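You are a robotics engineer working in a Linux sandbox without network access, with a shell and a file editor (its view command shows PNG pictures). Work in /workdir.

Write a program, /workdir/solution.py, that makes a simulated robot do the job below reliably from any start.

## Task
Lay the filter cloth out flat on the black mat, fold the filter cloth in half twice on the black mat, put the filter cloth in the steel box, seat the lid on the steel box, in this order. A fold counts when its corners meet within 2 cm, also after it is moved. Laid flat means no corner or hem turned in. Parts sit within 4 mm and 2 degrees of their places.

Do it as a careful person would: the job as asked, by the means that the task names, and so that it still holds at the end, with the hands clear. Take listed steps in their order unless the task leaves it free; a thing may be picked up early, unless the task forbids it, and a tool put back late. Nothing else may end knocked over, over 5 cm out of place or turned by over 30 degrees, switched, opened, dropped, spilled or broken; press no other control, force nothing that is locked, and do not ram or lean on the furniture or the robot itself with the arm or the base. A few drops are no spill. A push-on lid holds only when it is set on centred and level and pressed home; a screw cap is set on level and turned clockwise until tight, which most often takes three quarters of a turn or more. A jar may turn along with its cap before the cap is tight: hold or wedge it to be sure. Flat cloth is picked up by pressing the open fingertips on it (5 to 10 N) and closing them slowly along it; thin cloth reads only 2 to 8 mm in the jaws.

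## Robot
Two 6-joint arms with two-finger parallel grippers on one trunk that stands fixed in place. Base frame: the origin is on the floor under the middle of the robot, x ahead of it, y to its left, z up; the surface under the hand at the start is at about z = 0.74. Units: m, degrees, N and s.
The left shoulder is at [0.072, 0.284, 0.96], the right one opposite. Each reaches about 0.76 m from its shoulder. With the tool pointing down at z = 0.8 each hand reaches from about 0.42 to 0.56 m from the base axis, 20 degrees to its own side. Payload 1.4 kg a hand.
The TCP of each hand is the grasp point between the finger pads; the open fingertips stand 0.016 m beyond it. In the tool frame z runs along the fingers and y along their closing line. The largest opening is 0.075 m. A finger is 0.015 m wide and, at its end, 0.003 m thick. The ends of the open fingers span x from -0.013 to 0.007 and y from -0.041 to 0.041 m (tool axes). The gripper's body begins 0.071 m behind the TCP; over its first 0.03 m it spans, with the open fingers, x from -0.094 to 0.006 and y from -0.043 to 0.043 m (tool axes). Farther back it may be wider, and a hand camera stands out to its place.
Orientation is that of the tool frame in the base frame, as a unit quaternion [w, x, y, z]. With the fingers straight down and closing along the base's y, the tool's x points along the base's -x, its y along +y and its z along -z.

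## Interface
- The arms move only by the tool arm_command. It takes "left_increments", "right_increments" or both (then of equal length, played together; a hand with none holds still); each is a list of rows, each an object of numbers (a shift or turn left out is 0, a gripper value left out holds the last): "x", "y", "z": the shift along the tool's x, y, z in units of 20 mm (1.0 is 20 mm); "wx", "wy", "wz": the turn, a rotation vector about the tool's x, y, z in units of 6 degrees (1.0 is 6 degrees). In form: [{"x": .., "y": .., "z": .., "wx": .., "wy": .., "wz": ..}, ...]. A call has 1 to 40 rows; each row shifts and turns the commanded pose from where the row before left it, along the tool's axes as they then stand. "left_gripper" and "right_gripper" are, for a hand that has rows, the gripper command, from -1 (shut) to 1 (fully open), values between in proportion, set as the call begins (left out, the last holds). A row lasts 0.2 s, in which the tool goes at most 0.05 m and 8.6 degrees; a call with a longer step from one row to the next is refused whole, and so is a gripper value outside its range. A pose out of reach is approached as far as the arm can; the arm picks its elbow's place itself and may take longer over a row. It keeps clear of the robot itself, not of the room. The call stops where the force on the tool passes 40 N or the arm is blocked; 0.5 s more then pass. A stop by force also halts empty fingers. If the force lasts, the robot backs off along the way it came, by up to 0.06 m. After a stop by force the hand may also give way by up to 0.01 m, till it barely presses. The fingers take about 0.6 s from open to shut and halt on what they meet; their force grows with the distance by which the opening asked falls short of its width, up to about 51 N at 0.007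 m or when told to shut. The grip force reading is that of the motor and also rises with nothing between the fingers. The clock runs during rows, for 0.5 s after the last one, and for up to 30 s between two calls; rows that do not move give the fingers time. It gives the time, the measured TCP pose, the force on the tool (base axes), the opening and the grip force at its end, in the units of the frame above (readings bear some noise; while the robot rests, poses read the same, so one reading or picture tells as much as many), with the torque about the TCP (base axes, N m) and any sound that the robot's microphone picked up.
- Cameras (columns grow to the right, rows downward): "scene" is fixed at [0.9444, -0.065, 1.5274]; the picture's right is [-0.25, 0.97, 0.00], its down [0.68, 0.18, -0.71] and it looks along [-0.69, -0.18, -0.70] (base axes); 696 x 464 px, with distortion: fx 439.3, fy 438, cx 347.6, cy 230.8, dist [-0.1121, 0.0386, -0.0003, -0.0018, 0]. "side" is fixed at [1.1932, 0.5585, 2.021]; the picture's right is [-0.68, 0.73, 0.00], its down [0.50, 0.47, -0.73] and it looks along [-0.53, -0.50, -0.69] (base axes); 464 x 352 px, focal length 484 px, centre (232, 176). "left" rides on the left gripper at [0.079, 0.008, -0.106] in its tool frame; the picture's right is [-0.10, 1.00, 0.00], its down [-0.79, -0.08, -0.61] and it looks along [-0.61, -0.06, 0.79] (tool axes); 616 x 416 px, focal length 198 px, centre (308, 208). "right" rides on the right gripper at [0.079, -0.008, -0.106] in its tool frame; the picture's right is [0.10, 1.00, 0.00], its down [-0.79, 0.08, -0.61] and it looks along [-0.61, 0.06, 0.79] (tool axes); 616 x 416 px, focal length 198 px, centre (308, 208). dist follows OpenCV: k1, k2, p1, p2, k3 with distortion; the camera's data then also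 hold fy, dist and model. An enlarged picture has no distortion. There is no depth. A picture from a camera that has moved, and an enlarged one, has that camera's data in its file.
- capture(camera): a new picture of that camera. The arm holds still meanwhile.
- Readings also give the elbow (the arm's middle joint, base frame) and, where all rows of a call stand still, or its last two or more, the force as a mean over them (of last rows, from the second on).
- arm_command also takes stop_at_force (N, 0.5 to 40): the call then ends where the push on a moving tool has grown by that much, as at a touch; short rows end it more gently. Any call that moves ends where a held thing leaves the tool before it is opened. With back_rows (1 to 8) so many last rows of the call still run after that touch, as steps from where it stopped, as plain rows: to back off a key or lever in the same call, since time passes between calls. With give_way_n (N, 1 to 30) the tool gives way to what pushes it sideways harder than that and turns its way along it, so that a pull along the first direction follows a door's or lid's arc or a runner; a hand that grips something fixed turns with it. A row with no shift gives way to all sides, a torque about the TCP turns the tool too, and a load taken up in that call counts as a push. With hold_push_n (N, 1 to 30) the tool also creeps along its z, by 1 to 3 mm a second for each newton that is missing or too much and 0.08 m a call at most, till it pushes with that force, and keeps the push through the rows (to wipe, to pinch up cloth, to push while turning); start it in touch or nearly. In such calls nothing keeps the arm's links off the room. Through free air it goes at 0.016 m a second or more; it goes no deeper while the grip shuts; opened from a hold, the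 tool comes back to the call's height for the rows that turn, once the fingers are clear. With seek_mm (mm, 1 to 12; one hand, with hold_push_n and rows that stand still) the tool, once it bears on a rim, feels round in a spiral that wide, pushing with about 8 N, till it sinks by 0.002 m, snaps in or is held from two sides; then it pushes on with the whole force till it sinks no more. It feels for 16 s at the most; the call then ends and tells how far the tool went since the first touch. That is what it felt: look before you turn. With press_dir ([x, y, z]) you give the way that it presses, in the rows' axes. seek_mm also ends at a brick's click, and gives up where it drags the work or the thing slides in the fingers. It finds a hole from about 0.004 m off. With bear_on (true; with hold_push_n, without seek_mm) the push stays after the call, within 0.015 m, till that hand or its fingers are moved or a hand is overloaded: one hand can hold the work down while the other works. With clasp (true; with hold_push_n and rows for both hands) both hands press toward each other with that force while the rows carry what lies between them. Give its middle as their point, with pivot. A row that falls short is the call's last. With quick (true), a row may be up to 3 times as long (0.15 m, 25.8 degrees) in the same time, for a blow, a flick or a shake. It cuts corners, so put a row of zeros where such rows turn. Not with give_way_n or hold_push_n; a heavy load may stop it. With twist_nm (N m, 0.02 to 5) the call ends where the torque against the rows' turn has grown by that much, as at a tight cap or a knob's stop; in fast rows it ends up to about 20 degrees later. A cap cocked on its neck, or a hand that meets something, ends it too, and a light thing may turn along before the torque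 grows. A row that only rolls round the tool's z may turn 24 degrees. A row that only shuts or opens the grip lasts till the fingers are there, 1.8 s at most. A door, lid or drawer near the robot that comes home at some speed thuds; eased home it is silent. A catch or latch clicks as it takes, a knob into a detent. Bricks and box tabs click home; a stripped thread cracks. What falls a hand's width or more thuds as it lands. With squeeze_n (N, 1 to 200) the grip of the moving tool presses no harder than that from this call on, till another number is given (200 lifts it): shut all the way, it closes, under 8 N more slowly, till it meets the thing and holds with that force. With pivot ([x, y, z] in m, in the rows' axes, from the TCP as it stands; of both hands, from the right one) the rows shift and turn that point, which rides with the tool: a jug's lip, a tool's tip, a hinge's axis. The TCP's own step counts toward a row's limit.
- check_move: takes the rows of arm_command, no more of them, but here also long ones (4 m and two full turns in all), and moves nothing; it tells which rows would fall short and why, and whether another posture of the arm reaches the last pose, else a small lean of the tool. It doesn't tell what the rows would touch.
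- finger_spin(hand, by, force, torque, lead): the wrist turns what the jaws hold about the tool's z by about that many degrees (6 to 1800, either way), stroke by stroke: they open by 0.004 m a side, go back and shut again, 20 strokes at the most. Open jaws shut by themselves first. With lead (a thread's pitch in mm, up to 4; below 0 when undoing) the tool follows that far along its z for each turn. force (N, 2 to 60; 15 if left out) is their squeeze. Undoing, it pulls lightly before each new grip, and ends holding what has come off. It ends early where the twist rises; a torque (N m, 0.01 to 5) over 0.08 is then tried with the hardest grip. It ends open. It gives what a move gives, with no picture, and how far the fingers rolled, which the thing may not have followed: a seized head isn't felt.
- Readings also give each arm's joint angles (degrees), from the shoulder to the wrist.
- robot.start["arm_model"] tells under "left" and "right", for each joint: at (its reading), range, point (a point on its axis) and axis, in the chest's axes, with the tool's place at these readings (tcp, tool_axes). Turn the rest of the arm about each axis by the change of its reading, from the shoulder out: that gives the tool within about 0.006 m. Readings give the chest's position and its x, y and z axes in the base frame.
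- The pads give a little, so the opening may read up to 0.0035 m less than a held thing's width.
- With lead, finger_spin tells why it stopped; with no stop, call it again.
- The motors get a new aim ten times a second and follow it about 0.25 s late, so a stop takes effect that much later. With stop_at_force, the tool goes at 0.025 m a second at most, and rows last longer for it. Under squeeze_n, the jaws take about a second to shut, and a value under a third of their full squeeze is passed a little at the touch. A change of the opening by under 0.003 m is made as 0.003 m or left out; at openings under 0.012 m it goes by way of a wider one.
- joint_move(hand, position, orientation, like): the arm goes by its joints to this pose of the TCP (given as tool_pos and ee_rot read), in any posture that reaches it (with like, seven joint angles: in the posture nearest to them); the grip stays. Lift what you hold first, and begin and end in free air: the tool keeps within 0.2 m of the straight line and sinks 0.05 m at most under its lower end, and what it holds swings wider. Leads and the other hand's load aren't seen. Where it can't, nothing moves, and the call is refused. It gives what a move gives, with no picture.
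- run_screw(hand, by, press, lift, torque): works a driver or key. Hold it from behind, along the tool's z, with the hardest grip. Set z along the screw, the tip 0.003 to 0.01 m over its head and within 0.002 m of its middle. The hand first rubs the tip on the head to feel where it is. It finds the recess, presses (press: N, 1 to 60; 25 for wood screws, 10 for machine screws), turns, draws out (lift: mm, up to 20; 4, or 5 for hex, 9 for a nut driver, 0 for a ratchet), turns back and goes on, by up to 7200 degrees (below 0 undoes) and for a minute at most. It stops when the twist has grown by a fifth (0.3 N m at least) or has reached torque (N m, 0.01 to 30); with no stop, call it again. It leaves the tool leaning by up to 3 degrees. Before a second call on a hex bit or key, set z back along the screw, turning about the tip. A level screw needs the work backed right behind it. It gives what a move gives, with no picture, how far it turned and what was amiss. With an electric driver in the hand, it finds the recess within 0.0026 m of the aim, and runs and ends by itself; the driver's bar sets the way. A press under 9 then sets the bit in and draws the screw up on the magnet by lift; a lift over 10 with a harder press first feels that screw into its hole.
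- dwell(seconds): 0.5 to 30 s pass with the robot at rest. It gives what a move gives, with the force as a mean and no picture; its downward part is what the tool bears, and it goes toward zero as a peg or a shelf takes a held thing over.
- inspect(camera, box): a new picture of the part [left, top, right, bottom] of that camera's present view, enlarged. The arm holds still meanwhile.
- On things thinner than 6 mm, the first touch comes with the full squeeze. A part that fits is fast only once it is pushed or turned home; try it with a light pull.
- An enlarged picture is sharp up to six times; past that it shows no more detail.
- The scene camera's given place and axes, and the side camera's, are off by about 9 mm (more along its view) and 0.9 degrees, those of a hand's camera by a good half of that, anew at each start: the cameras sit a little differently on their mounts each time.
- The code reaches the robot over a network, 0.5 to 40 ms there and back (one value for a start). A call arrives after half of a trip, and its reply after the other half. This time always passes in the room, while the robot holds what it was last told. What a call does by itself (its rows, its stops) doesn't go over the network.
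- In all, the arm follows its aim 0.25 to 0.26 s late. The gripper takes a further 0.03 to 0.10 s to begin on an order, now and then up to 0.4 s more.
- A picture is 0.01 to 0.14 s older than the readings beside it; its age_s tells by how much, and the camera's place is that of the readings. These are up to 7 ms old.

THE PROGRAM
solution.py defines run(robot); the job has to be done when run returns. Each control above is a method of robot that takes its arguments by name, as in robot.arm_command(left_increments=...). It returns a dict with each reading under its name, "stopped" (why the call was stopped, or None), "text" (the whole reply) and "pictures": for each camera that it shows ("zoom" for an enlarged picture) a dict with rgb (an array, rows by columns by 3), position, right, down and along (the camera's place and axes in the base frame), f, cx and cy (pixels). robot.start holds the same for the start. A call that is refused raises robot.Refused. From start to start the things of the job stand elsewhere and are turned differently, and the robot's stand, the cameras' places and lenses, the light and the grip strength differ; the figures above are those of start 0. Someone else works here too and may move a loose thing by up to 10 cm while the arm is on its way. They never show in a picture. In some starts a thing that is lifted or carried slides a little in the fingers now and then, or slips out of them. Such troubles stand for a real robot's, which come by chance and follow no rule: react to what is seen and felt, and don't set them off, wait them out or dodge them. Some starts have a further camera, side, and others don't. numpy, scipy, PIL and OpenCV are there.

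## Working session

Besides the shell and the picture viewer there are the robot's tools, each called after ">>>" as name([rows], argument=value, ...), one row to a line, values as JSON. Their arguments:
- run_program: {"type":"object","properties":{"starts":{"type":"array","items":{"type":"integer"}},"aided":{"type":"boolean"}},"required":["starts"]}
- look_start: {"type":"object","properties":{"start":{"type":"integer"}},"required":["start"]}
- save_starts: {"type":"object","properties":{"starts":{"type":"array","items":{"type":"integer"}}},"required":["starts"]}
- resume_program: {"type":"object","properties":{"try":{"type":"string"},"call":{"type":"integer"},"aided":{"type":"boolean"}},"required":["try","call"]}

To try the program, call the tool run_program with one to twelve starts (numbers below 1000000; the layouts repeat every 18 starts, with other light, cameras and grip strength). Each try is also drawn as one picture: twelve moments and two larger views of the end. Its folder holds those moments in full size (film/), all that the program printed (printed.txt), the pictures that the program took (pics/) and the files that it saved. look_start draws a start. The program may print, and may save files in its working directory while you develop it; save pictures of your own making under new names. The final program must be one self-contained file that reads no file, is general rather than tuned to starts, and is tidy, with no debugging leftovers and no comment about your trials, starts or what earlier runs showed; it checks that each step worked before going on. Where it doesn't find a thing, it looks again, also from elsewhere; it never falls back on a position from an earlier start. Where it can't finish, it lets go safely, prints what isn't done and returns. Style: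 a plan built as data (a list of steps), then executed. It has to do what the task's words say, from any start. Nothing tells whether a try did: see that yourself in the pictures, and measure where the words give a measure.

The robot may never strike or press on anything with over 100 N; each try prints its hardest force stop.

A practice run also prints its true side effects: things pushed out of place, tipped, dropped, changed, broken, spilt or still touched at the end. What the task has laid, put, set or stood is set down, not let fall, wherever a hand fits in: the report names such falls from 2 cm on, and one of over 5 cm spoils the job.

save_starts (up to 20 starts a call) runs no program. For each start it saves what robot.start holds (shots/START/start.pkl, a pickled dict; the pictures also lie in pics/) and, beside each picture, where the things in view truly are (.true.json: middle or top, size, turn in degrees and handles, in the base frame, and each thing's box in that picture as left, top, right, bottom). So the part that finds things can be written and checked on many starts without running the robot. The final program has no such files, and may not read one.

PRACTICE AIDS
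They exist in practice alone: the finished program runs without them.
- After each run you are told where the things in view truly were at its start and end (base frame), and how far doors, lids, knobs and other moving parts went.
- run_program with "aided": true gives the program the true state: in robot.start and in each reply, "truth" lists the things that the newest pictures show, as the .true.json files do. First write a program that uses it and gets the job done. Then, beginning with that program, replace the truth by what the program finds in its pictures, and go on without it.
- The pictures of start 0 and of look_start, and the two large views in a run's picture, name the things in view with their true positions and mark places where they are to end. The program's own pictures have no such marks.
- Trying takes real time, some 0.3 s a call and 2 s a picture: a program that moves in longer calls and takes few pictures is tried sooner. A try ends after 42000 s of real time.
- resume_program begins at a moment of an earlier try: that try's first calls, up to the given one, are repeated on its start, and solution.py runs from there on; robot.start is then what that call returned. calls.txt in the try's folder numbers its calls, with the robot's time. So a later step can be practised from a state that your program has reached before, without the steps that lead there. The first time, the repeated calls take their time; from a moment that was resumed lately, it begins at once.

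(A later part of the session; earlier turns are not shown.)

```bash
cd /workdir; cat src/h_cloth_steps*
```

```text
# ---------------------------------------------------------------- spreading

LAYING = ((0.3, 0.295, 85, -35), (0.2, 0.19, 70, -5), (0.11, 0.09, 45, 20), (0.05, 0.035, 20, 40), (0, 0.014, 0, 50))
STRAIGHTENING = ((0.008, 0.035, 20), (0.045, 0.075, 40), (0.09, 0.085, 40), (0.048, 0.072, 40), (0.016, 0.036, 40),
                 (0.007, 0.022, 40))
MOST_MENDS = 2
SHOVELLING = ((0.03, 0.04, -30), (0.03, 0.004, -30), (-0.03, 0.004, -30), (-0.04, 0.03, -30))


class Site:
    """Where the cloth is to lie: its middle, and the way that leads from its near hem to its far one."""

    def __init__(self, middle, ahead):
        self.middle, self.ahead, self.left = np.array(middle), direction(ahead), left_of(direction(ahead))

    def xy(self, ahead, left=0.0):
        return self.middle + ahead * self.ahead + left * self.left


def choose_site(rig):
    between = (rig.left.foot + rig.right.foot)[:2] / 2
    near, rightmost = (between[0] + 0.245, 0.012) if between[0] > -0.45 else (-0.205, 0.025)
    return Site((near + CLOTH_SIDE / 2, np.clip(between[1], rightmost, 0.03)), 0.0)


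class Hold:
    """A corner in the jaws, and how the hand must turn to lay the cloth ahead of it on the site."""

    def __init__(self, scoop, toward, site):
        self.scoop, self.hand, self.hem = scoop, scoop.hand, scoop.hem(toward)
        self.yaw = heading(toward) - self.hem + wrap(heading(-side_of(self.hand) * site.left) - heading(toward))
        self.flips = direction(heading(scoop.bisector) + self.yaw) @ site.ahead < 0

    def joints(self, tip, share, steep, bend, guess):
        """For the cloth turned so far to the site, falling away ahead so steeply and bent so at the fingertips."""
        over, bend = (np.pi - steep, -bend) if self.flips else (steep, bend)
        yaw = share * self.yaw
        return self.hand.reach(tip, self.scoop.carrying(self.hem, yaw, over, bend), guess,
                               np.r_[direction(self.hem + yaw), 0])

    def strain(self, site):
        """How far the wrist would fall short of keeping the hem untwisted."""
        lying = self.scoop.facing + self.yaw - self.flips * side_of(self.hand) * np.pi / 2
        hanging = lying + side_of(self.hand) * np.pi / 4
        rolls = [facing - self.hand.outward(site.xy(ahead, side_of(self.hand) * 0.14))
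                 for facing, ahead in ((hanging, 0.2), (lying, -0.15))]
        return sum((max(abs(roll) - rad(112), 0) / rad(60)) ** 2 for roll in rolls)


def best_pair(job, corners, limit):
    """The cheapest scoops of two corners, by the left hand and the right, that keep the arms apart."""
    def cost(hold):
        return hold.scoop.cost + min(hold.strain(job.site), 2.5) + 2 * (nearly_open and not hold.flips)

    nearly_open = job.cloth.area > 0.7 * CLOTH_SIDE ** 2
    choices = [[(cost(Hold(s, other.xy - corner.xy, job.site)), s) for s in scoop_options(hand, corner)]
               for hand, corner, other in zip(job.rig.hands, corners, corners[::-1])]
    pairs = sorted(((a + b, s, t) for a, s in choices[0] for b, t in choices[1]), key=lambda pair: pair[0])
    return next(((cost, [s, t]) for cost, s, t in pairs if cost < limit and gap_between(s.balls, t.balls) > 0.03),
                (np.inf, None))


def shunning(corner, shunned):
    return sum(cost for xy, cost in shunned if norm(corner.xy - xy) < 0.03)


def choose_hem(job):
    """Scoops for the two pointed places of the outline that most likely span a whole hem."""
    def corner_cost(corner):
        return min(corner.doubt, 12) / 4 + min(corner.blunt / 0.012, 1) + shunning(corner, job.shunned)

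    outline = job.cloth
    pairs = [(corner_cost(a) + corner_cost(b) + abs(norm(a.xy - b.xy) - CLOTH_SIDE + 0.01) / 0.04
              + min(outline.bulge(a.xy, b.xy) / 0.03, 2), a, b)
             for a, b in permutations(outline.corners, 2)
             if norm(a.xy - b.xy) > 0.18 and unit(a.xy - b.xy) @ job.site.left > -0.35]
    best = (np.inf, None)
    for cost, *corners in sorted(pairs, key=lambda pair: pair[0]):
        extra, scoops = best_pair(job, corners, 2 * (best[0] - cost)) if cost < best[0] else (0, None)
        if scoops:
            best = (cost + extra / 2, scoops)
    note('hem cost', float(best[0]))
    return best[1]


def choose_corner(rig, outline, shunned):
    """A scoop, by the left hand if it can, of the place of the outline that is most likely a corner."""
    options = [(min(corner.doubt, 30) / 3 + scoop.cost + 4 * (hand is rig.right) + 2 * shunning(corner, shunned), scoop)
               for corner in outline.corners for hand in rig.hands for scoop in scoop_options(hand, corner)[:1]]
    return [min(options, key=lambda option: option[0])[1]] if options else None


def trail_out(rig, site, hand):
    """Hang the cloth by one corner and trail it over the mat, which brings its other corners out."""
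    side = side_of(hand)
    start, end = site.xy(0.14, 0.02 - 0.17 * side), site.xy(-0.11, 0.03 + 0.16 * side)
    facing = hand.outward(site.middle)
    rise = [upright(hand, at((hand.tip[:2] + start) / 2, 0.28)), upright(hand, at(start, 0.46), facing)]
    fall = [upright(hand, at(start + share * (end - start), height), facing)
            for share, height in ((0.14, 0.39), (0.8, 0.09), (1, 0.012))]
    if rig.line({hand: rise}, speed=0.25) and rig.line({hand: fall}, speed=0.18):
        let_go(rig, [hand], 0.03)


def hang_and_lay(rig, site, scoops):
    """Lift the cloth by two places, draw it taut, and lay it out toward the robot; how the hands hold it."""
    left, right = rig.hands
    holds = [Hold(s, t.xy - s.xy, site) for s, t in (scoops, scoops[::-1])]
    middle, across = (left.tip + right.tip)[:2] / 2, (left.tip - right.tip)[:2]
    swing, span = wrap(heading(site.left) - heading(across)), norm(across)
    front = max(0.01 - CLOTH_SIDE / 2, 0.033 - MAT_HALF[0] - site.middle @ site.ahead)
    top = site.xy(front + 0.34)

    def lead(stops, **options):
        routes = {hand: [hand.q] for hand in rig.hands}
        for xy, width, height, share, steep, bend in stops:
            way = direction(heading(across) + share * swing)
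            for hold in holds:
                tip = at(xy + side_of(hold.hand) * width / 2 * way, height)
                routes[hold.hand].append(hold.joints(tip, share, steep(hold), bend(hold), routes[hold.hand][-1]))
        if not rig.line({hand: route[1:] for hand, route in routes.items()}, **options):
            raise Failed('a corner was lost on the way')

    def rising(share):
        return (lambda hold: np.pi / 2 * (2 - share if hold.flips else share),
                lambda hold: (1 - share) * np.pi / 2 * (-1 if hold.flips else 1) - share * rad(45))

    def fixed(steep, bend):
        return lambda hold: rad(steep), lambda hold: rad(bend)

    lead([(middle + share ** 2 * (top - middle), max(0.96 * span, share * 0.2), 0.02 + 0.32 * share ** 0.7, share,
           *rising(share ** 0.6)) for share in (0.1, 0.25, 0.5, 0.75, 1)], speed=0.22)
    for _ in range(8):
        span = norm(left.tip - right.tip)
        lead([(top, span + 0.03, 0.34, 1, *rising(1))], speed=0.05)
        if norm(left.tip - right.tip) < span + 0.018:
            break
    span = norm(left.tip - right.tip)
    note('taut', float(span), 'flips', [h.flips for h in holds], [round(np.degrees(h.yaw)) for h in holds])
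    aside = np.array([max(-0.13 - site.xy(front)[0], 0.02), 0.035]) * (span > CLOTH_SIDE + 0.035)
    lead([(site.xy(front + ahead) + aside * (1 - ahead / 0.3), span + 0.008, height, 1, *fixed(steep, bend))
          for ahead, height, steep, bend in LAYING], speed=0.16)
    stage('laid', scoops)
    return holds


def flaw(outline, site):
    """How far the outline is from the whole square lying on the mat; under 1, no hem is turned in."""
    if outline.area < 0.8 * CLOTH_SIDE ** 2:
        return np.inf
    quad = outline.quad(site.ahead)
    sides = [(a.xy, b.xy, 0.028 + 1.3 * max(a.blunt, b.blunt)) for a, b in zip(quad, quad[1:] + quad[:1])]
    note('quad', 'sides', np.array([norm(a - b) for a, b, _ in sides]), 'bulge', np.array([outline.bulge(*side) for side in sides]), 'blunt', np.array([c.blunt for c in quad]), 'angle', [round(np.degrees(c.angle)) for c in quad])
    return max([(1 - outline.area / CLOTH_SIDE ** 2) / 0.04]
               + [max(c.blunt / 0.042, (np.abs(c.xy) - MAT_HALF).max() / 0.02) for c in quad]
               + [max((CLOTH_SIDE - norm(a - b)) / 0.016, outline.bulge(a, b, skip) / 0.012) for a, b, skip in sides])


def missing_tip(job, corner):
    """How much of the corner's tip is missing, judged by how wide it ends in enlarged pictures."""
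    rig, spot, missing = job.rig, [at(corner.xy + 0.025 * corner.inward)], []
    for view in [rig.zoom(view, spot, 0.065) for view in job.views if view.camera in HANDS] + rig.fixed_views(spot, 0.065):
        points = cloth_outline([view]).points - corner.xy
        points = points[norm(points, axis=1) < 0.035]
        if len(points) > 30:
            depth, aside = points @ corner.inward, points @ left_of(corner.inward)
            missing.append(np.mean([np.ptp(aside[depth < depth.min() + cut]) / 2 - cut for cut in (0.002, 0.004, 0.006)]))
    stage_tip(job, corner, missing)
    return np.median(missing) if missing and corner.blunt < 0.016 else corner.blunt


def mends(job, corner):
    return sum(norm(corner.xy - xy) < 0.06 for xy in job.mended)


def turned_tips(job):
    """The corners of the open cloth whose tips stand up or are turned in, the near ones first."""
    if job.tips is None:
        quad = job.cloth.quad(job.site.ahead)
        missing = [missing_tip(job, corner) for corner in quad]
        short = [max(part, corner.blunt - 0.005) for corner, part in zip(quad, missing)]
        slack = 0.0007 * job.tries[flatten_tips]
        job.tips = [quad[k] for k in (0, 3, 1, 2)
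                    if missing[k] > 0.0072 + slack or k in (0, 3) and not mends(job, quad[k]) and short[k] > 0.0052 + slack]
    return job.tips


def lies_open(job):
    return flaw(job.cloth, job.site) < min(0.8 + 0.05 * job.tries[spread_cloth], 1.3)


def lies_flat(job):
    return lies_open(job) and not turned_tips(job)


def lay_by(job, scoops):
    """Take the cloth by these two places and lay it out; whether it could be taken."""
    rig, site = job.rig, job.site
    if not take(rig, scoops, 0.035):
        return False
    doubled = [hold for hold in hang_and_lay(rig, site, scoops) if hold.hand.width > DOUBLED]
    job.mended, job.shovelled = MOST_MENDS * [hold.hand.tip[:2] for hold in doubled if not hold.flips], False
    job.shunned = [(hand.tip[:2], 1.0) for hand in rig.hands]
    let_go(rig, rig.hands)
    return True


def spread_cloth(job):
    """One round of spreading: lay the cloth out by a hem or, where none shows, trail it out by a corner."""
    rig, site, outline = job.rig, job.site, job.cloth
    if not len(outline.points):
        raise Failed('the cloth is not in view')
    heap = outline.area < 0.035 and np.ptp(outline.points, axis=0).max() < 0.27 or outline.middle[1] > 0.2
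    stuck = job.lays >= 3 and outline.area < 0.9 * CLOTH_SIDE ** 2
    scoops = not heap and not stuck and choose_hem(job) or choose_corner(rig, outline, job.shunned)
    if not scoops or job.misses >= 3:
        hand, job.shunned, job.lays, job.misses = pinch_anywhere(rig, outline), [], 0, 0
        return hand and trail_out(rig, site, hand)
    if len(scoops) == 2 and lay_by(job, scoops):
        job.lays, job.misses = job.lays + 1, 0
    elif len(scoops) == 1 and take(rig, scoops, 0.035):
        trail_out(rig, site, scoops[0].hand)
        job.shunned, job.lays, job.misses = [], 0, 0
    else:
        job.shunned, job.misses = job.shunned + [(scoop.xy, 3.0) for scoop in scoops], job.misses + 1


def straighten_tip(job, corner):
    """Scoop up a tip that is turned up and in, let the cloth's weight bend it back, and lay it down again."""
    rig = job.rig
    options = [scoop for hand in rig.hands for scoop in scoop_options(hand, corner, kind=TipScoop)]
    scoop = min(options, key=lambda scoop: scoop.cost, default=None)
    job.mended.append(corner.xy)
    if not scoop or not take(rig, [scoop], 0.025):
        raise Failed('the tip cannot be taken')
    doubled = scoop.hand.width > DOUBLED
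    rig.line({scoop.hand: scoop.lifting(STRAIGHTENING)}, speed=0.12)
    stage('mended', [scoop])
    let_go(rig, [scoop.hand])
    if doubled and not job.shovelled:
        job.shovelled = True
        stage_snap('before shovel', scoop.hand)
        rig.line({scoop.hand: scoop.lifting(SHOVELLING)}, speed=0.07, openings={scoop.hand: 0.0})


def turn_over(job):
    """Lay the open cloth out anew by its far corners."""
    scoops = best_pair(job, job.cloth.quad(job.site.ahead)[1:3], np.inf)[1] or choose_hem(job)
    if not scoops or not lay_by(job, scoops):
        raise Failed('the cloth cannot be turned over')


def flatten_tips(job):
    """Straighten a near tip; one that is far or tucked under is got at by turning the cloth over."""
    for corner in turned_tips(job):
        near = (corner.xy - job.cloth.middle) @ job.site.ahead < 0
        if near and mends(job, corner) < MOST_MENDS:
            return straighten_tip(job, corner)
    return turn_over(job)


# ---------------------------------------------------------------- folding

End = namedtuple('End', 'xy inward')
HANG_HEIGHT = 0.178
SAGGING = np.array([1, 1.06])
TRAILING = ((0.255, 0.164, -5, 45), (0.23, 0.148, -5, 42), (0.175, 0.135, -5, 40), (0.12, 0.113, -5, 40),
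            (0.072, 0.08, -5, 45), (0.025, 0.03, 0, 48), (0, 0.012, 0, 50))


def line_ends(job, along):
    """The two ends of the printed line that halves the cloth and runs about that way, the one behind first."""
    along, middle = job.cloth.squared(along), cv2.minAreaRect(np.float32(job.cloth.points))[0]
    half = np.ptp(job.cloth.points @ along) / 2
    places = [printed_line(job.views, middle - half * way, way, (0.02, 0.06), LAYER, 0.025) for way in (along, -along)]
    if any(xy is None for xy in places):
        raise Failed('the line to fold on does not show')
    along = unit(places[1] - places[0])
    return [End(job.cloth.crossing(xy, along), way) for xy, way in zip(places, (along, -along))]


def line_pinch(hand, end, ahead, tilt):
    """A pinch of this end of the line, the fingers pointing ahead by this tilt at least; or None."""
    options = scoop_options(hand, end, 1, (tilt,), (0,), LinePinch)
    return next((pinch for pinch in options if direction(pinch.facing) @ ahead > 0), None)


def lead_line(rig, grips, way, stops, speed):
    """Lead the pinches through stops that give each its place, its height and how far it points against the way."""
    routes = {grip.hand: [grip.hand.q] for grip in grips}
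    for stop in stops:
        for grip, (xy, height, trailing) in zip(grips, stop):
            axes = tipped(way, rad(trailing)) @ about_z(wrap(heading(way) - heading(grip.inward), np.pi)) @ grip.axes
            routes[grip.hand].append(grip.hand.reach(at(xy, height), axes, routes[grip.hand][-1], np.r_[left_of(way), 0]))
    went = rig.line({hand: route[1:] for hand, route in routes.items()}, speed)
    if not went and len(stops) > 1 or min(hand.width for hand in routes) < HOLDING:
        raise Failed('the cloth was lost on the way')


def folding_place(job):
    """Where the middle of the cloth is to lie once folded: ahead between the arms, and clear of the box."""
    site, between = job.site, (job.rig.left.foot + job.rig.right.foot)[:2] / 2
    clear = np.clip(0.333 - (between - job.box.middle) @ site.left, 0, 0.05)
    return site.xy(-0.003, (between - site.middle) @ site.left + clear)


def line_grips(job):
    """The side that the cloth is best laid down toward, and the near and the far pinch for that."""
    rig, ahead, place = job.rig, job.site.ahead, folding_place(job)
    near_end, far_end = line_ends(job, ahead)
    plans = []
    for hand in rig.hands:
        grips = [line_pinch(rig.other(hand), near_end, ahead, 6), line_pinch(hand, far_end, ahead, 36)]
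        cost = norm(far_end.xy - hand.foot[:2]) + 2 * norm(place - hand.foot[:2]) - 10 * limp_side(job, side_of(hand))
        plans += [(cost, side_of(hand), grips)] if all(grips) else []
    if not plans:
        raise Failed('the line is out of reach')
    return min(plans, key=lambda plan: plan[0])[1:]


def limp_side(job, side):
    """Whether the near corner on this side lies on the limp diagonal, whose tips are the easier to get under."""
    return side * sum(twill(view, job.cloth, job.site.ahead) for view in job.views if view.camera not in HANDS) <= 0


def lies_ready(job):
    """Whether the cloth lies flat, and so that the first fold can bring a limp corner lowest."""
    if not lies_flat(job):
        return False
    with suppress(Failed):
        return job.tries[turn_over] >= 2 or limp_side(job, line_grips(job)[0])
    return True


def draw_even(rig, hand, place):
    """Draw the top layer toward the fold here, as it comes to lie too far out where the fingers stood upright."""
    for stroke in scoop_options(hand, place, 2, (0,), (0,), Stroke)[:1]:
        rig.travel({hand: stroke.pose(0.04)})
        stage_stroke(stroke)
        touch_down(rig, [stroke])
        stroke.draw(rig, 0.007)


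def fold_once(job):
    """Lift the cloth by its middle line, so that both halves hang from it, and lay them down on one side."""
    rig, ahead, (side, (near, far)) = job.rig, job.site.ahead, line_grips(job)
    grips, way, job.hem_side, job.setbacks = [near, far], side * job.site.left, -side, 0
    note('  limp', limp_side(job, 1), stage_limpness(job) > 0, 'hem', job.hem_side, 'plans', 1)
    if not take(rig, [far], 0.015):
        raise Failed('the line cannot be taken')
    lead_line(rig, [far], way, [[(far.pinch, 0.02, 40)]], 0.1)
    if not take(rig, [near], 0.015):
        raise Failed('the line cannot be taken')
    start = np.array([near.pinch, far.pinch])
    end = folding_place(job) + CLOTH_SIDE / 4 * way
    halves = np.outer([-0.5, 0.5], ahead)
    top = end - TRAILING[0][0] * way + norm(start[1] - start[0]) * halves
    lead_line(rig, grips, way, [zip(start + share * (top - start), rise * HANG_HEIGHT * SAGGING, (-12, 42))
                                for share, rise in ((0.05, 0.4), (0.25, 0.8), (0.5, 1), (0.9, 1))], 0.16)
    lead_line(rig, grips, way, [zip(top + 0.02 * halves, TRAILING[0][1] * SAGGING, TRAILING[0][2:])], 0.05)
    span = (far.hand.tip - near.hand.tip)[:2] @ ahead + 0.004
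    note('  span', np.array([norm(start[1] - start[0]), span]))
    stage('hanging', grips, 0.17)
    lead_line(rig, grips, way, [zip(end - back * way + span * halves, height * SAGGING, trailing)
                                for back, height, *trailing in TRAILING[1:]], 0.12)
    stage('laid', grips, 0.17)
    spot = near.hand.tip[:2] + 0.02 * ahead - 0.045 * way
    let_go(rig, rig.hands)
    draw_even(rig, near.hand, End(spot, way))


FOLD_INSETS = {True: np.array([0.0075, 0.015]), False: np.array([0.014, 0.0185])}
FOLD_ARC = ((0.045, 0.075), (0.12, 0.21), (0.3, 0.35), (0.5, 0.39), (0.68, 0.33), (0.83, 0.2), (0.95, 0.06), (1, 0))


def fold_route(scoop, other, end, arc=FOLD_ARC):
    """Joint angles that carry a scooped corner over to this place, and how badly the arm manages that."""
    hand, hem = scoop.hand, scoop.hem(other.xy - scoop.xy)
    along = direction(hem)
    start = scoop.pinch - 0.004 * scoop.inward
    route, strain = [scoop.q], 0.0
    for share, rise in arc:
        tip = at(start + share * (end - start), 0.015 + rise * norm(end - start))
        over = np.pi - 2 * np.arctan2(rise, share)
        relief = turn([0, scoop.tilt * (0.35 * np.sin(over) + 0.3 * over / np.pi), 0])
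        axes = scoop.carrying(hem, 0, over, np.pi / 2 - over * 135 / 180) @ relief
        route.append(hand.reach(tip, axes, route[-1], np.r_[along, 0]))
        place, actual = hand.pose(route[-1])
        strain = max(strain, norm(place - tip) / 0.002 + norm((axes.T - actual.T) @ np.r_[along, 0]) / 0.3)
    return route[1:], strain + norm(turn_vector(axes.T @ actual)) / rad(30)


def plan_fold(rig, corners, goals):
    """The cost and the scoops, by the left hand and the right, that best carry the corners onto the goals."""
    choices = []
    for hand, corner, other, goal in zip(rig.hands, corners, corners[::-1], goals):
        choices.append([])
        for scoop in scoop_options(hand, corner, 2, (0, 24), (0,)) or scoop_options(hand, corner, 2):
            route, strain = fold_route(scoop, other, goal, FOLD_ARC[1::2])
            stops = np.array([scoop.pose(HOVER), scoop.q] + route)
            between = interp1d(range(len(stops)), stops, axis=0)(np.linspace(0, len(stops) - 1, 2 * len(stops) - 1))
            choices[-1].append((scoop.cost + strain, scoop, [hand.balls(q) for q in between]))
    plans = [(a + b + max(0.03 - min(map(gap_between, left_balls, right_balls)), 0) / 0.005, [s, t])
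             for a, s, left_balls in choices[0] for b, t, right_balls in choices[1]]
    return min(plans, key=lambda plan: plan[0], default=(np.inf, None))


def folded_corners(job):
    """The corners of the folded cloth, near-left, far-left, far-right and near-right, with the ways into them."""
    ahead = job.cloth.squared(job.site.ahead)
    return [End(corner.xy, -unit(a * ahead + b * left_of(ahead)))
            for corner, (a, b) in zip(job.cloth.quad(ahead), QUADRANTS)]


def fold_again(job):
    """Scoop up the two far corners and carry them over onto the near ones."""
    rig, ahead = job.rig, job.cloth.squared(job.site.ahead)
    near_left, far_left, far_right, near_right = folded_corners(job)
    goals = [corner.xy + FOLD_INSETS[side == job.hem_side] @ [ahead, -side * left_of(ahead)]
             for corner, side in ((near_left, 1), (near_right, -1))]
    cost, scoops = plan_fold(rig, (far_left, far_right), goals)
    note('fold plan', float(cost), *goals)
    if not scoops:
        raise Failed('the corners are out of reach')
    loose = scoops[job.hem_side < 0]
    loose.thinnest = DOUBLED
    if not take(rig, scoops, 0.02):
        raise Failed('the corners cannot be taken')
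    routes = {s.hand: fold_route(s, t, goal)[0] for s, t, goal in zip(scoops, scoops[::-1], goals)}
    lifted = rig.line({hand: route[:2] for hand, route in routes.items()}, speed=0.12)
    if not lifted or left_behind(rig, loose, 0.13):
        lay_back(rig, scoops)
        raise Spoilt('a layer was left behind')
    if not rig.line({hand: route[2:] for hand, route in routes.items()}, speed=0.12):
        raise Spoilt('a corner was lost on the way')
    rig.settle(rig.hands)
    stage_fold('end', scoops)
    let_go(rig, rig.hands)


def has_shape(outline, short, long):
    """Whether the outline fills a rectangle with these sides; a flap that is off makes it wider or leaves it gaps."""
    if not len(outline.points):
        return False
    sides = sorted(cv2.minAreaRect(np.float32(outline.points))[1])
    note('shape', np.array(sides), 'fill', outline.area / (short * long))
    return sides[0] < short + 0.012 and sides[1] < 1.04 * long + 0.009 and outline.area > 0.84 * short * long


def on_mat(outline):
    return (np.abs(outline.middle) < MAT_HALF).all()


def folded_once(job):
    return job.setbacks < 3 and has_shape(job.cloth, CLOTH_SIDE / 2, CLOTH_SIDE) and on_mat(job.cloth)


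def folded_twice(job):
    return job.setbacks < 3 and has_shape(job.cloth, CLOTH_SIDE / 2, CLOTH_SIDE / 2) and on_mat(job.cloth)
```

```bash
cd /workdir; sed -n 280,379p src/d_motion*; sed -n 1,60p src/g_cloth_hands*
```

```text
            middle[hand] = hand.reach(place, hand.pose(middle[hand])[1], middle[hand])
        if any(hand.crowding(middle[hand]).max() > 0.007 for hand in cutting):
            return [after]
        return self.skirt(before, middle, depth - 1) + self.skirt(middle, after, depth - 1)

    def trace(self, routes, speed, rows=1, arcs=False):
        """Joint paths that lead the fingertips in step through lists of joint angles, straight or round the shoulder."""
        steps = [{hand: hand.q for hand in routes}]
        stops = {hand: [(hand.pose(q)[0], q) for q in [hand.q] + route] for hand, route in routes.items()}
        for k in range(len(next(iter(routes.values())))):
            legs = {hand: stop[k] + stop[k + 1] for hand, stop in stops.items()}
            count = max(max(norm(end - tip) / (speed * ROW_TIME), np.abs(end_q - q).max() / rad(12))
                        for tip, q, end, end_q in legs.values())
            for share in np.linspace(0, 1, max(int(np.ceil(count)), rows) + 1)[1:]:
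                step = {}
                for hand, (tip, q, end, end_q) in legs.items():
                    place = tip + share * (end - tip)
                    if arcs:
                        radii = norm(np.array([tip, end])[:, :2] - hand.foot[:2], axis=1)
                        place[:2] = hand.foot[:2] + np.interp(share, [0, 1], radii) * direction(hand.outward(place))
                    step[hand] = hand.shifted(q + share * (end_q - q), place)
                    if share < 1 and hand.crowding(step[hand]).max() > 0.003:
                        step[hand] = hand.reach(place, hand.pose(step[hand])[1], step[hand])
                steps += self.skirt(steps[-1], step)
        return {hand: [step[hand] for step in steps[1:]] for hand in routes}

    def line(self, routes, speed=0.2, rows=1, **extras):
        return self.play(self.trace(routes, speed, rows), **extras)

    def swing(self, goals, **extras):
        """Go to these joint angles by the shortest way."""
        count = int(max(np.abs(q - hand.q).max() / rad(12) for hand, q in goals.items())) + 2
        return self.play({hand: np.linspace(hand.q, q, count)[1:] for hand, q in goals.items()}, **extras)

    def travel(self, goals, **extras):
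        """Go through free air to these joint angles, one hand waiting for the other where they would meet."""
        paths = self.trace({hand: [q] for hand, q in goals.items()}, 0.25, arcs=True)
        count = len(next(iter(paths.values())))
        balls = [[hand.balls(q) for q in [hand.q] + paths.get(hand, [hand.q] * count)] for hand in self.hands]

        def steps(wait):
            return np.clip(np.arange(count + abs(wait) + 1)[:, None] - np.maximum([wait, -wait], 0), 0, count)

        def gap(wait):
            return min(gap_between(balls[0][i], balls[1][j]) for i, j in steps(wait))

        wait = max((0, -count // 2, count // 2, -count, count), key=lambda wait: min(gap(wait), ARM_GAP))
        went = self.play({hand: [([hand.q] + paths[hand])[k] for k in ks[1:]]
                          for hand, ks in zip(self.hands, steps(wait).T) if hand in goals}, **extras)
        return went or all(norm(hand.tip - hand.pose(q)[0]) < 0.035 for hand, q in goals.items())

    def settle(self, hands, within=0.003, tries=2):
        """Nudge the joints until the fingertips rest where they were last sent."""
        for _ in range(tries):
            astray = [hand for hand in hands if norm(hand.tip - hand.pose(hand.goal)[0]) > within]
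            if astray:
                self.play({hand: [hand.goal] for hand in astray})

    def grip(self, openings, rows=2, **options):
        """Set the fingers' openings while the arms keep their aim."""
        self.command({hand: [hand.aim] * rows for hand in openings}, **self.set_jaws(openings), **options)

    def rest(self, seconds):
        self.read(self.robot.dwell(seconds=seconds))

    def look(self, camera):
        """A new picture; that of a hand camera is fitted to the mat."""
        for pause in (0, 1.0):
            if pause:
                self.rest(pause)
            view = self.survey.view(camera, self.robot.capture(camera=camera)['pictures'][camera])
            view.registered = camera not in HANDS or self.survey.register(view)
            if view.registered:
                break
        view.hidden = self.hidden(view)
        return view

    def glance(self, hand):
        """A new picture of a hand's camera, placed by the arm's readings alone."""
        return self.survey.view(hand.name, self.robot.capture(camera=hand.name)['pictures'][hand.name])

    def zoom(self, view, points, margin=0.0):
        """An enlarged picture, from where the view was taken, of the part round these points."""
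        spots = np.array([point + margin * np.array([x, y, 0]) for point in points for x in (-1, 1) for y in (-1, 1)])
        pixels, size = view.project(spots), np.array(view.rgb.shape[1::-1])
        span = size * np.clip((np.ptp(pixels, axis=0) / size).max(), 1 / 6, 1)
        corner = np.clip((pixels.min(0) + pixels.max(0) - span) / 2, 0, size - span)
        box = [int(n) for n in np.r_[corner, corner + span]]
        close = self.survey.view(view.camera, self.robot.inspect(camera=view.camera, box=box)['pictures']['zoom'])
        close.place, close.axes = view.place, view.axes
        close.hidden = self.hidden(close)
        return close

    def fixed_views(self, points, margin=0.0):
        """Enlarged pictures of these points from the cameras that stand in the room."""
        return [self.zoom(self.survey.view(*start), points, margin) for start in self.survey.fixed.items()]

    def close_views(self, hands, points, margin):
        """Enlarged pictures of these points from the cameras in the room and those of these hands."""
        return self.fixed_views(points, margin) + [self.zoom(self.look(hand.name), points, margin) for hand in hands]


# ---------------------------------------------------------------- handling the cloth

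CLOTH_SIDE = 0.318
LAYER = 0.002
SCOOP_OPENINGS = {1: 0.034, 2: 0.04}
SCOOP_STEPS = {1: 0.0013, 2: 0.0024}
SCOOP_LEADS = {1: 0.0, 2: 0.008}
SCOOP_DEPTH = 0.62
JAW_SPEED = 0.026
PRESS_FORCE = 2.0
HOVER = 0.09
HOLDING = 0.0011
DOUBLED = 0.00205


def side_of(hand):
    return 1 if hand.name == 'left' else -1


def upright(hand, tip, facing=None, tilt=0.0):
    """Joint angles for this place with the fingers pointing down as nearly as they can, facing so or as now."""
    way = hand.outward(tip)
    roll = np.clip(hand.q[5] if facing is None else facing - way, JOINT_LOW[5], JOINT_HIGH[5])
    guess = np.r_[hand.joints(tip, grip_axes(way, tilt))[:5], roll]
    return hand.reach(tip, grip_axes(way + roll, tilt, way), guess, np.r_[left_of(direction(way)), 0])


def watch_pose(hand, xy):
    """A pose high by the shoulder from which the hand's camera sees this place clear of the fingers."""
    way, far = hand.outward(xy), norm(xy - hand.foot[:2])
    tilt = np.clip(np.arctan2(far - 0.13, 0.45) - rad(8), rad(12), rad(45))
    return upright(hand, at(hand.foot[:2] + 0.24 * direction(way), 0.33), way, tilt)


def park_pose(hand):
    """A pose off to the arm's own side, out of the other's way and of the cameras' view."""
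    way = hand.outward((0, 0)) / 4 + side_of(hand) * rad(55)
    return upright(hand, at(hand.foot[:2] + 0.27 * direction(way), 0.3), way, rad(20))


def tipped(toward, angle):
    """The turn that tips this level direction downward."""
    return turn(np.r_[left_of(toward), 0] * angle)


class Scoop:
    """A grasp in which one finger holds the cloth down and the other sweeps a corner over the mat up against it."""

    press, aims, across, thinnest = 3.0, 2, 0.0, HOLDING
    margin, narrowest, slide, parallax = 0.006, 0.014, 0.85, 0.0025

    def __init__(self, hand, xy, bisector, layers, swing, side, least_tilt):
        self.hand, self.bisector, self.layers, self.least_tilt = hand, bisector, layers, least_tilt
        self.opening, self.step, self.lead = SCOOP_OPENINGS[layers], SCOOP_STEPS[layers], SCOOP_LEADS[layers]
        self.swing = swing
        self.inward = direction(heading(bisector) + self.across + swing)
        self.facing = hand.outward(xy) + wrap(heading(self.inward) + side * np.pi / 2 - hand.outward(xy))
        self.aim_at(xy)
```

```bash
cd /workdir; cat src/i_box.py src/j_lid.py src/y_job.py src/z_run.py src/e_setup.py
```

```text
# ---------------------------------------------------------------- into the box

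TOW_LENGTH = 0.15
TOW_STEER = rad(60)
TOW_END = np.array([0.105, 0.005])


def towing(xy, lie, box, way):
    """The stops of a towed corner that bring the cloth round, like a trailer, and in along this diagonal of the box."""
    stops, across = [], left_of(way)
    end = box.middle + TOW_END @ [way, across]
    while (along := (xy - end) @ way) < 0 and len(stops) < 240:
        off, tail = abs((xy - end) @ across), (xy - TOW_LENGTH * direction(lie) - end) @ across
        ahead = min(along + 0.06, 0.01 if off < 0.064 else -0.2 - off / 2)
        target = end + ahead * way - 0.7 * tail * np.clip(-(along + 0.06) / 0.1, 0, 1) * across
        steer = np.clip(wrap(heading(target - xy) - lie), -TOW_STEER, TOW_STEER)
        xy, lie = xy + 0.005 * direction(lie + steer), lie + np.sin(steer) * 0.005 / TOW_LENGTH
        height = np.interp(along, [-0.2, -0.1, 0], [0.075, 0.05, 0.012]) - np.interp(box.outside(xy), [0.05, 0.13], [0, 0.04])
        stops.append((at(xy, height), lie + 0.3 * steer))
    return stops[::-10][::-1]


def box_cloth(job):
    """Take the folded cloth by its closed corner, and tow it over the mat and the rim into the box."""
    rig, box, hand = job.rig, job.box, job.rig.right
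    corner = folded_corners(job)[2 if job.hem_side > 0 else 1]
    options = scoop_options(hand, corner, 1, (0,), (0,), Straddle)
    grip = next((grip for grip in options if direction(grip.facing) @ corner.inward < 0), None)
    if not grip or not take(rig, [grip], 0.02):
        raise Failed('the folded cloth cannot be taken')
    way = heading(-job.site.ahead - job.site.left)
    route = [hand.q]
    for tip, facing in towing(grip.pinch, grip.facing, box, direction(way + wrap(box.yaw + np.pi / 4 - way, np.pi / 2))):
        roll = np.clip(wrap(facing - hand.outward(tip)), -rad(108), rad(108))
        route.append(hand.reach(tip, grip_axes(hand.outward(tip) + roll), route[-1]))
        note('  stop', tip - [0, 0, MAT_Z], f'facing {np.degrees(facing):.0f} roll {np.degrees(route[-1][5]):.0f} tilt {np.degrees(np.arccos(min(1,-hand.pose(route[-1])[1][2,2]))):.0f} short {norm(hand.pose(route[-1])[0]-tip)*1e3:.0f}')
    if not rig.line({hand: route[1:]}, speed=0.12) or hand.width < HOLDING:
        raise Spoilt('the cloth was lost on the way')
    stage_tow(-1, grip)
    let_go(rig, [hand], 0.02)


def boxed(job):
    """Whether the cloth shows in the box's opening, and nowhere outside it."""
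    grid = Grid(job.box.middle - 0.2, job.box.middle + 0.2, 0.002)
    beyond = job.box.outside(grid.xy)
    shown = [grid.draw(view, cloth_pixels(view) & ~view.hidden, MAT_Z + BOX_RIM) > 0.5 for view in job.views]
    inside, outside = ([(cloth & part).sum() * grid.step ** 2 for cloth in shown] for part in (beyond < 0, beyond > 0.005))
    note('boxed', np.array(inside) * 10, np.array(outside) * 10)
    return max(inside) > 0.008 and min(sorted(outside)[-2:]) < 0.0004


# ---------------------------------------------------------------- the lid

LID_WEIGHT = 4.0
KNOB_BITE = 0.012
KNOB_WIDTHS = (0.024, 0.036)
CARRY_HEIGHT = LID_ON_BOX + 0.028
SEATING_SHY = 0.003
NUDGE = 0.008
FINGER_FRONT = 0.006


def overhead_pose(hand, square, ahead):
    """A pose from which the hand's camera looks down on the square, so far ahead of its middle."""
    way = hand.outward(square.middle)
    facing = way + np.pi / 2 + wrap(square.yaw - way, np.pi / 2)
    axes = grip_axes(facing, rad(20), facing - rad(120))
    camera = at(square.middle + ahead * direction(facing), square.height + 0.39)
    return hand.reach(camera + axes @ (TCP_TO_TIP - hand.survey.mount[hand.name][0]), axes)


def knob_joints(hand, lid, axes, back=0.0, rise=0.0):
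    return hand.joints(at(lid.middle, lid.height + KNOB_MIDDLE + rise) + (KNOB_BITE - back) * axes[:, 2], axes)


def knob_axes(hand, lid, goals):
    """The most upright axes with which the hand holds the knob both here and at the goals."""
    for elbow, intrusion in ((ELBOW_SPARE + rad(5), 0.0), (ELBOW_SPARE, 0.0), (0.0, 0.0), (0.0, 0.006), (0.0, 0.012)):
        for tilt in rad(np.arange(0, 53, 2)):
            for swing in rad([0, 15, -15, 30, -30]):
                axes = grip_axes(hand.outward(lid.middle) + swing, tilt)
                poses = (knob_joints(hand, place, about_z(wrap(place.yaw - lid.yaw, np.pi / 2)) @ axes, rise=rise)
                         for place in [lid] + goals for rise in (0.004, CARRY_HEIGHT - place.height))
                if all(q[2] > elbow and hand.can_take(q, intrusion) for q in poses):
                    return axes
    raise Failed('the lid is out of reach')


class Carried:
    """The lid in a hand, as it was last seen."""

    def __init__(self, hand, lid):
        self.hand = hand
        self.fix(lid)

    def fix(self, lid):
        tip, axes = self.hand.pose()
        level = turn(np.r_[left_of(lid.slope), 0])
        self.lid = lid
        self.offset, self.axes = level @ (tip - at(lid.middle, lid.height)), level @ axes

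    def joints(self, xy, height, yaw):
        turned = about_z(wrap(yaw - self.lid.yaw, np.pi / 2))
        return self.hand.joints(at(xy, height) + turned @ self.offset, turned @ self.axes)

    def expected(self):
        """Where the lid is now, if it has not slid."""
        tip, axes = self.hand.pose()
        turned = axes @ self.axes.T
        middle = tip - turned @ self.offset
        return Square(middle, self.lid.yaw + heading(turned[:, 0]), LID_HALF, middle[2] - MAT_Z, -turned[:2, 2])

    def held(self):
        return KNOB_WIDTHS[0] < self.hand.width < KNOB_WIDTHS[1]

    def move(self, rig, stops, speed, **extras):
        went = rig.line({self.hand: [self.joints(*stop) for stop in stops]}, speed, **extras)
        if not went or not self.held():
            raise Failed('the lid met something' if self.held() else 'the lid is not in the hand')

    def look(self, views):
        """Learn from these pictures how the lid has slid in the hand."""
        lid = self.expected()
        near = 2.0 * (norm(SEARCH_GRID.xy - lid.middle, axis=-1) < 0.025)
        seen = fit_lid(views, lid) or fit_lid(views, search_square(
            views, LID_HALF, lid.height, lid.yaw + rad(np.arange(-15, 16, 3)), near)[0])
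        stage_lid('carried', lid, seen)
        self.fix(seen or lid)
        return self.expected()

    def set_down(self, rig, place):
        """Carry the lid to this place on the table, lower it and let it go."""
        now = self.expected()
        self.move(rig, [(now.middle, CARRY_HEIGHT, now.yaw), (place.middle, CARRY_HEIGHT, place.yaw),
                        (place.middle, LID_ON_TABLE + 0.015, place.yaw)], 0.12)
        self.move(rig, [(place.middle, LID_ON_TABLE, place.yaw)], 0.03)
        leave_knob(rig)


def take_lid(job, goals):
    """Grip the knob and lift the lid clear of the box's rim."""
    rig, hand, lid = job.rig, job.rig.right, job.lid
    for name in ('lid', 'knob', 'box') if lid.height > BOX_RIM - 0.01 else ('lid', 'knob'):
        rig.obstacles.pop(name, None)
    axes, rise = knob_axes(hand, lid, goals), 0.0 if lid.half else 0.004
    note('knob tilt', round(np.degrees(np.arccos(-axes[2, 2]))))
    rig.travel({hand: knob_joints(hand, lid, axes, 0.05, 0.03), rig.left: watch_pose(rig.left, goals[0].middle)},
               openings={hand: 0.065})
    if lid.half:
        views = rig.close_views([rig.left], [at(lid.middle, lid.height)], 0.17) + [rig.glance(hand)]
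        lid = fit_lid(views, lid)
        stage_lid('before grip', job.lid, lid)
        if lid is None:
            job.lid = find_lid(views, job.box) or job.lid
            raise Failed('the lid is no longer where it was')
    if not rig.line({hand: [knob_joints(hand, lid, axes, back, rise + 0.1 * back) for back in (0.03, 0)]}, speed=0.07):
        raise Failed('the fingers met the lid')
    rig.settle([hand], 0.002)
    rig.grip({hand: 0.0}, rows=4, squeeze_n=200)
    closing = unit(axes[:2, 1])
    middle = lid.middle + ((hand.tip[:2] - lid.middle) @ closing) * closing
    job.carried = carried = Carried(hand, Square(middle, lid.yaw, LID_HALF, lid.height))
    carried.move(rig, [(middle, lid.height + 0.002, lid.yaw)], 0.05)
    hand.burden = LID_WEIGHT
    carried.move(rig, [(middle, lid.height + 0.015, lid.yaw), (middle, CARRY_HEIGHT + 6 * rise, lid.yaw)], 0.1)
    return carried


def draw_back(rig, hand):
    tip, axes = hand.pose()
    rig.line({hand: [hand.reach(tip - 0.035 * axes[:, 2] + 0.03 * UP, axes, hand.q)]}, speed=0.12)


def leave_knob(rig):
    hand = rig.right
    hand.burden = 0.0
    rig.play({hand: [hand.q]})
    rig.grip({hand: 0.06}, rows=3)
    draw_back(rig, hand)


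def parking_place(job):
    """A place on the table behind the box, clear of the mat."""
    behind = max(job.box.corners()[:, 0].max() + LID_HALF + 0.03, np.clip(job.lid.middle[0], 0.135, 0.18))
    return Square((behind, -0.34), 0.0, LID_HALF, LID_ON_TABLE)


def lid_aside(job):
    site = Square(job.site.middle, heading(job.site.ahead), CLOTH_SIDE / 2)
    corners = job.lid.corners()
    return site.outside(np.linspace(corners, np.roll(corners, 1, 0), 20)).min() > 0.022


def park_lid(job):
    place = parking_place(job)
    take_lid(job, [place]).set_down(job.rig, place)


def bring_over_box(job, carried, beside):
    """Measure the box with the lid held beside it, and carry the lid over it; again if the box moves meanwhile."""
    rig, last = job.rig, None
    for _ in range(3):
        carried.move(rig, [(beside.middle, CARRY_HEIGHT, beside.yaw)], 0.15)
        views = rig.close_views([rig.left], [at(job.box.middle, BOX_RIM), at(beside.middle, BOX_RIM)], 0.19)
        lid = carried.look(views)
        box = fit_box(hide(views, lid), job.box) or find_box(views, lid)
        stage_box('beside', box)
        if box is None:
            break
        job.box = box
        carried.move(rig, [(box.middle, CARRY_HEIGHT, box.yaw)], 0.12)
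        views = rig.close_views([rig.left], [at(box.middle, BOX_RIM)], 0.15)
        under = fit_box(hide(views, carried.look(views)), box)
        stage_box('under lid', under)
        if any(other and norm(other.middle - box.middle) < most for other, most in ((under, 0.012), (last, 0.003))):
            return box
        last = box
    raise Failed('the box is not where it was')


def nudge(rig, hand, way, length):
    """Move the fingertips so far this level way, pushing harder where they fall short."""
    push, end = np.r_[way, 0], hand.tip + length * np.r_[way, 0]
    goal = hand.shifted(hand.q, end)
    for force in (1, 2, 3, 4.5):
        rig.line({hand: [goal]}, speed=0.025, loads={hand: hand.bearing(force * push)})
        note('   nudged', force, np.array([(end - hand.tip) @ push, (end - hand.tip) @ np.r_[left_of(way), 0], end[2] - hand.tip[2]]))
        if (end - hand.tip) @ push < 0.002:
            break


def seat_lid(job):
    """Set the lid down a little short of its place, and nudge it sideways and then ahead, so that its lip drops in."""
    rig, hand, box = job.rig, job.rig.right, job.box
    beside = Square(box.middle + [0.19, 0], box.yaw, LID_HALF, CARRY_HEIGHT)
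    carried = take_lid(job, [Square(box.middle, box.yaw, LID_HALF, LID_ON_BOX), beside])
    box = bring_over_box(job, carried, beside)
    facing = heading(-hand.pose()[1][:, 0])
    ahead = direction(facing + wrap(box.yaw - facing, np.pi / 2))
    aside = left_of(ahead) * (-1) ** job.tries[seat_lid]
    aim = box.middle - SEATING_SHY * (ahead + aside)
    carried.move(rig, [(aim, LID_ON_BOX + 0.013, box.yaw)], 0.05, rows=3)
    rig.settle([hand], 0.0012, 3)
    carried.move(rig, [(aim, LID_ON_BOX + 0.003, box.yaw)], 0.02)
    hand.burden = 0.0
    rig.play({hand: [hand.q]})
    stage_lid('unloaded', carried.expected(), None, aim)
    (tip, axes), knob, play = hand.pose(), carried.expected().middle, 0.005
    rig.grip({hand: 2 * (KNOB_RADIUS + play)}, rows=3)
    stage_lid('let go', carried.expected(), None, aim)
    nudge(rig, hand, aside, play + NUDGE)
    stage_lid('nudged aside', carried.expected(), None, aim)
    knob = at(knob + max((hand.tip - tip)[:2] @ aside - play, 0) * aside, LID_ON_BOX + KNOB_MIDDLE + 0.002)
    behind = knob - (KNOB_RADIUS + FINGER_FRONT + 0.012) * np.r_[ahead, 0]
    ready = hand.reach(behind, axes, hand.q)
    rig.line({hand: [ready]}, speed=0.06, openings={hand: 0.06})
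    rig.grip({hand: 0.013}, rows=2)
    stage_lid('behind', carried.expected(), None, aim)
    nudge(rig, hand, ahead, (behind - hand.tip)[:2] @ ahead + 0.018 + NUDGE)
    stage_lid('nudged ahead', carried.expected(), None, aim)
    rig.line({hand: [ready]}, speed=0.08)
    draw_back(rig, hand)


def seated(job):
    """Whether the lid lies level on the rim, and no part of the rim shows beside it from above."""
    rig, lid = job.rig, job.lid
    if not lid.half or lid.height < BOX_RIM or norm(lid.middle - job.box.middle) > 0.03:
        return False
    above = []
    for ahead in (-0.01, 0.06):
        rig.travel({rig.right: overhead_pose(rig.right, lid, ahead)})
        above.append(rig.zoom(rig.look('right'), [at(lid.middle, lid.height)], 0.14))
    lid = fit_lid(rig.close_views([rig.left], [at(lid.middle, lid.height)], 0.14) + above, lid)
    stage_lid('END', job.lid, lid)
    return (lid is not None and lid.height < LID_ON_BOX + 0.0018 and norm(lid.slope) < rad(0.85)
            and not any([rim_shows(view, lid) for view in above]))


# ---------------------------------------------------------------- the job

TIME_LIMIT = 1800
HEAP_FOCUS, MAT_FOCUS, STEEL_FOCUS = np.array([-0.06, 0.2]), np.array([-0.02, 0.04]), np.array([0.05, -0.3])
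VANTAGES = np.array([[0.0, -0.12], [0.05, -0.3], [0.2, -0.2], [-0.1, -0.35]])


class Job:
    """The robot, and the things as they were last seen."""

    def __init__(self, rig):
        self.rig, self.site, self.tries = rig, choose_site(rig), Counter()
        self.cloth = self.tips = self.box = self.lid = self.carried = None
        self.views, self.shunned, self.mended = [], [], []
        self.lays = self.misses = self.setbacks = self.hem_side = 0
        self.shovelled = False

    def track(self, views):
        """Follow the lid and the box in these views, search for them where they have moved, and keep clear of them."""
        lid, box = self.lid, self.box
        self.lid = lid = lid and lid.half and fit_lid(views, lid) or find_lid(views, box) or lid
        if lid and lid.height < BOX_RIM:
            self.box = box = box and fit_box(hide(views, lid), box) or find_box(views, lid) or box
        if lid and box:
            self.rig.obstacles.update(box=Square(box.middle, box.yaw, BOX_HALF + 0.0015, BOX_RIM),
                                      lid=Square(lid.middle, lid.yaw, LID_HALF, lid.height),
                                      knob=Square(lid.middle, 0.0, KNOB_RADIUS, lid.height + KNOB_TOP))
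            stage_things(self)

    def look(self, focus):
        """Stand back, and see the things with all cameras, closely round the focus."""
        rig = self.rig
        rig.travel({hand: watch_pose(hand, focus) for hand in rig.hands})
        hands = [view for view in map(rig.look, HANDS) if view.registered]
        steel = rig.fixed_views([at(STEEL_FOCUS)], 0.28)
        self.views = hands + (steel if focus is STEEL_FOCUS else rig.fixed_views([at(focus)], 0.25))
        self.cloth, self.tips = cloth_outline(self.views), None
        stage(f'area {self.cloth.area:.4f}')
        self.track(steel + hands)


def steel_found(job):
    return job.box is not None and job.lid is not None


def find_steel(job):
    """Look closely for the box and the lid, each time from elsewhere."""
    rig, place = job.rig, VANTAGES[job.tries[find_steel] % len(VANTAGES)]
    rig.travel({hand: watch_pose(hand, place) for hand in rig.hands})
    job.track(rig.close_views(rig.hands, [at(STEEL_FOCUS)], 0.28))


Step = namedtuple('Step', 'name act check focus tries needs_last')
PLAN = (
    Step('find the box and the lid', find_steel, steel_found, HEAP_FOCUS, 5, False),
    Step('make room for the cloth', park_lid, lid_aside, HEAP_FOCUS, 6, False),
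    Step('spread the cloth out', spread_cloth, lies_open, MAT_FOCUS, 40, False),
    Step('lay its corners flat', flatten_tips, lies_flat, MAT_FOCUS, 24, True),
    Step('turn the cloth the right way', turn_over, lies_ready, MAT_FOCUS, 2, True),
    Step('fold the cloth in half', fold_once, folded_once, MAT_FOCUS, 10, True),
    Step('fold the cloth in half again', fold_again, folded_twice, MAT_FOCUS, 12, True),
    Step('put the cloth in the box', box_cloth, boxed, STEEL_FOCUS, 10, True),
    Step('seat the lid on the box', seat_lid, seated, STEEL_FOCUS, 8, False),
)


def free_hands(job):
    """Set down whatever the hands still hold."""
    rig, carried, job.carried = job.rig, job.carried, None
    for _ in range(3):
        if carried and carried.hand.opening == 0 and carried.held():
            with suppress(Failed):
                carried.set_down(rig, parking_place(job))
    if carried and carried.hand.opening == 0:
        leave_knob(rig)
    put_down(rig)


def execute(job, plan):
    """Try each step until its check holds, going back where earlier work has come undone; the steps left."""
    done = 0
    while done < len(plan):
        step = plan[done]
        if step.check(job):
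            done += 1
        elif step.needs_last and not plan[done - 1].check(job):
            done -= 1
        elif job.tries[step.act] >= step.tries or job.rig.time > TIME_LIMIT:
            break
        else:
            job.tries[step.act] += 1
            note('####', step.name, job.tries[step.act])
            focus = step.focus
            try:
                step.act(job)
            except (Failed, job.rig.robot.Refused) as trouble:
                print(f'{step.name}: {trouble}')
                job.setbacks += 3 if isinstance(trouble, Spoilt) else 1
                focus = MAT_FOCUS if step.needs_last else focus
            free_hands(job)
            job.look(focus)
    return plan[done:]


def run(robot):
    left = PLAN
    try:
        rig = Rig(robot, start_survey(robot))
        learn_arms(rig)
        left = execute(Job(rig), PLAN)
    except (Failed, robot.Refused) as trouble:
        print(trouble)
    print('Not done: ' + '; '.join(step.name for step in left) if left else 'Done.')


# ---------------------------------------------------------------- getting ready

def start_survey(robot):
    """Find the mat and fit the fixed cameras to it."""
    pictures = dict(robot.start['pictures'])
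    fixed = [name for name in ('scene', 'side') if name in pictures]
    for camera in fixed * 3:
        view = View(camera, pictures[camera])
        mat = find_mat(view)
        if mat is not None:
            break
        pictures[camera] = robot.capture(camera=camera)['pictures'][camera]
    else:
        raise Failed('the mat is not in view')
    survey = Survey(robot.start, *mat)
    survey.white[camera] = view.white
    for camera in fixed:
        view = survey.view(camera, pictures[camera])
        measure_white(view)
        survey.register(view)
        measure_white(view)
        survey.white[camera] = view.white
        survey.fixed[camera] = pictures[camera]
    return survey


def survey_poses(hand):
    """Poses high over the table from which the hand's camera sees the sides of the mat."""
    middle = hand.outward((0, 0))
    inward = -1 if hand.name == 'left' else 1
    poses = []
    for swing, reach, height, tilt, roll in ((-18, 0.33, 0.27, 8, 25), (-12, 0.42, 0.20, 12, -20),
                                             (-25, 0.47, 0.16, 20, 60), (-22, 0.40, 0.25, 42, 0)):
        way = middle + inward * rad(swing)
        poses.append(hand.reach(at(hand.foot[:2] + reach * direction(way), height),
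                                grip_axes(way + inward * rad(roll), rad(tilt), way)))
    return poses


def learn_arms(rig):
    """Show each hand's camera the mat from several poses."""
    views = {hand: [] for hand in rig.hands}
    for poses in zip(*[survey_poses(hand) for hand in rig.hands]):
        rig.swing(dict(zip(rig.hands, poses)))
        for hand in rig.hands:
            view = rig.look(hand.name)
            if view.registered and measure_white(view):
                rig.survey.white[hand.name] = view.white
            views[hand].append(view)
    for hand in rig.hands:
        rig.survey.register_fingers(hand.name, views[hand])
```

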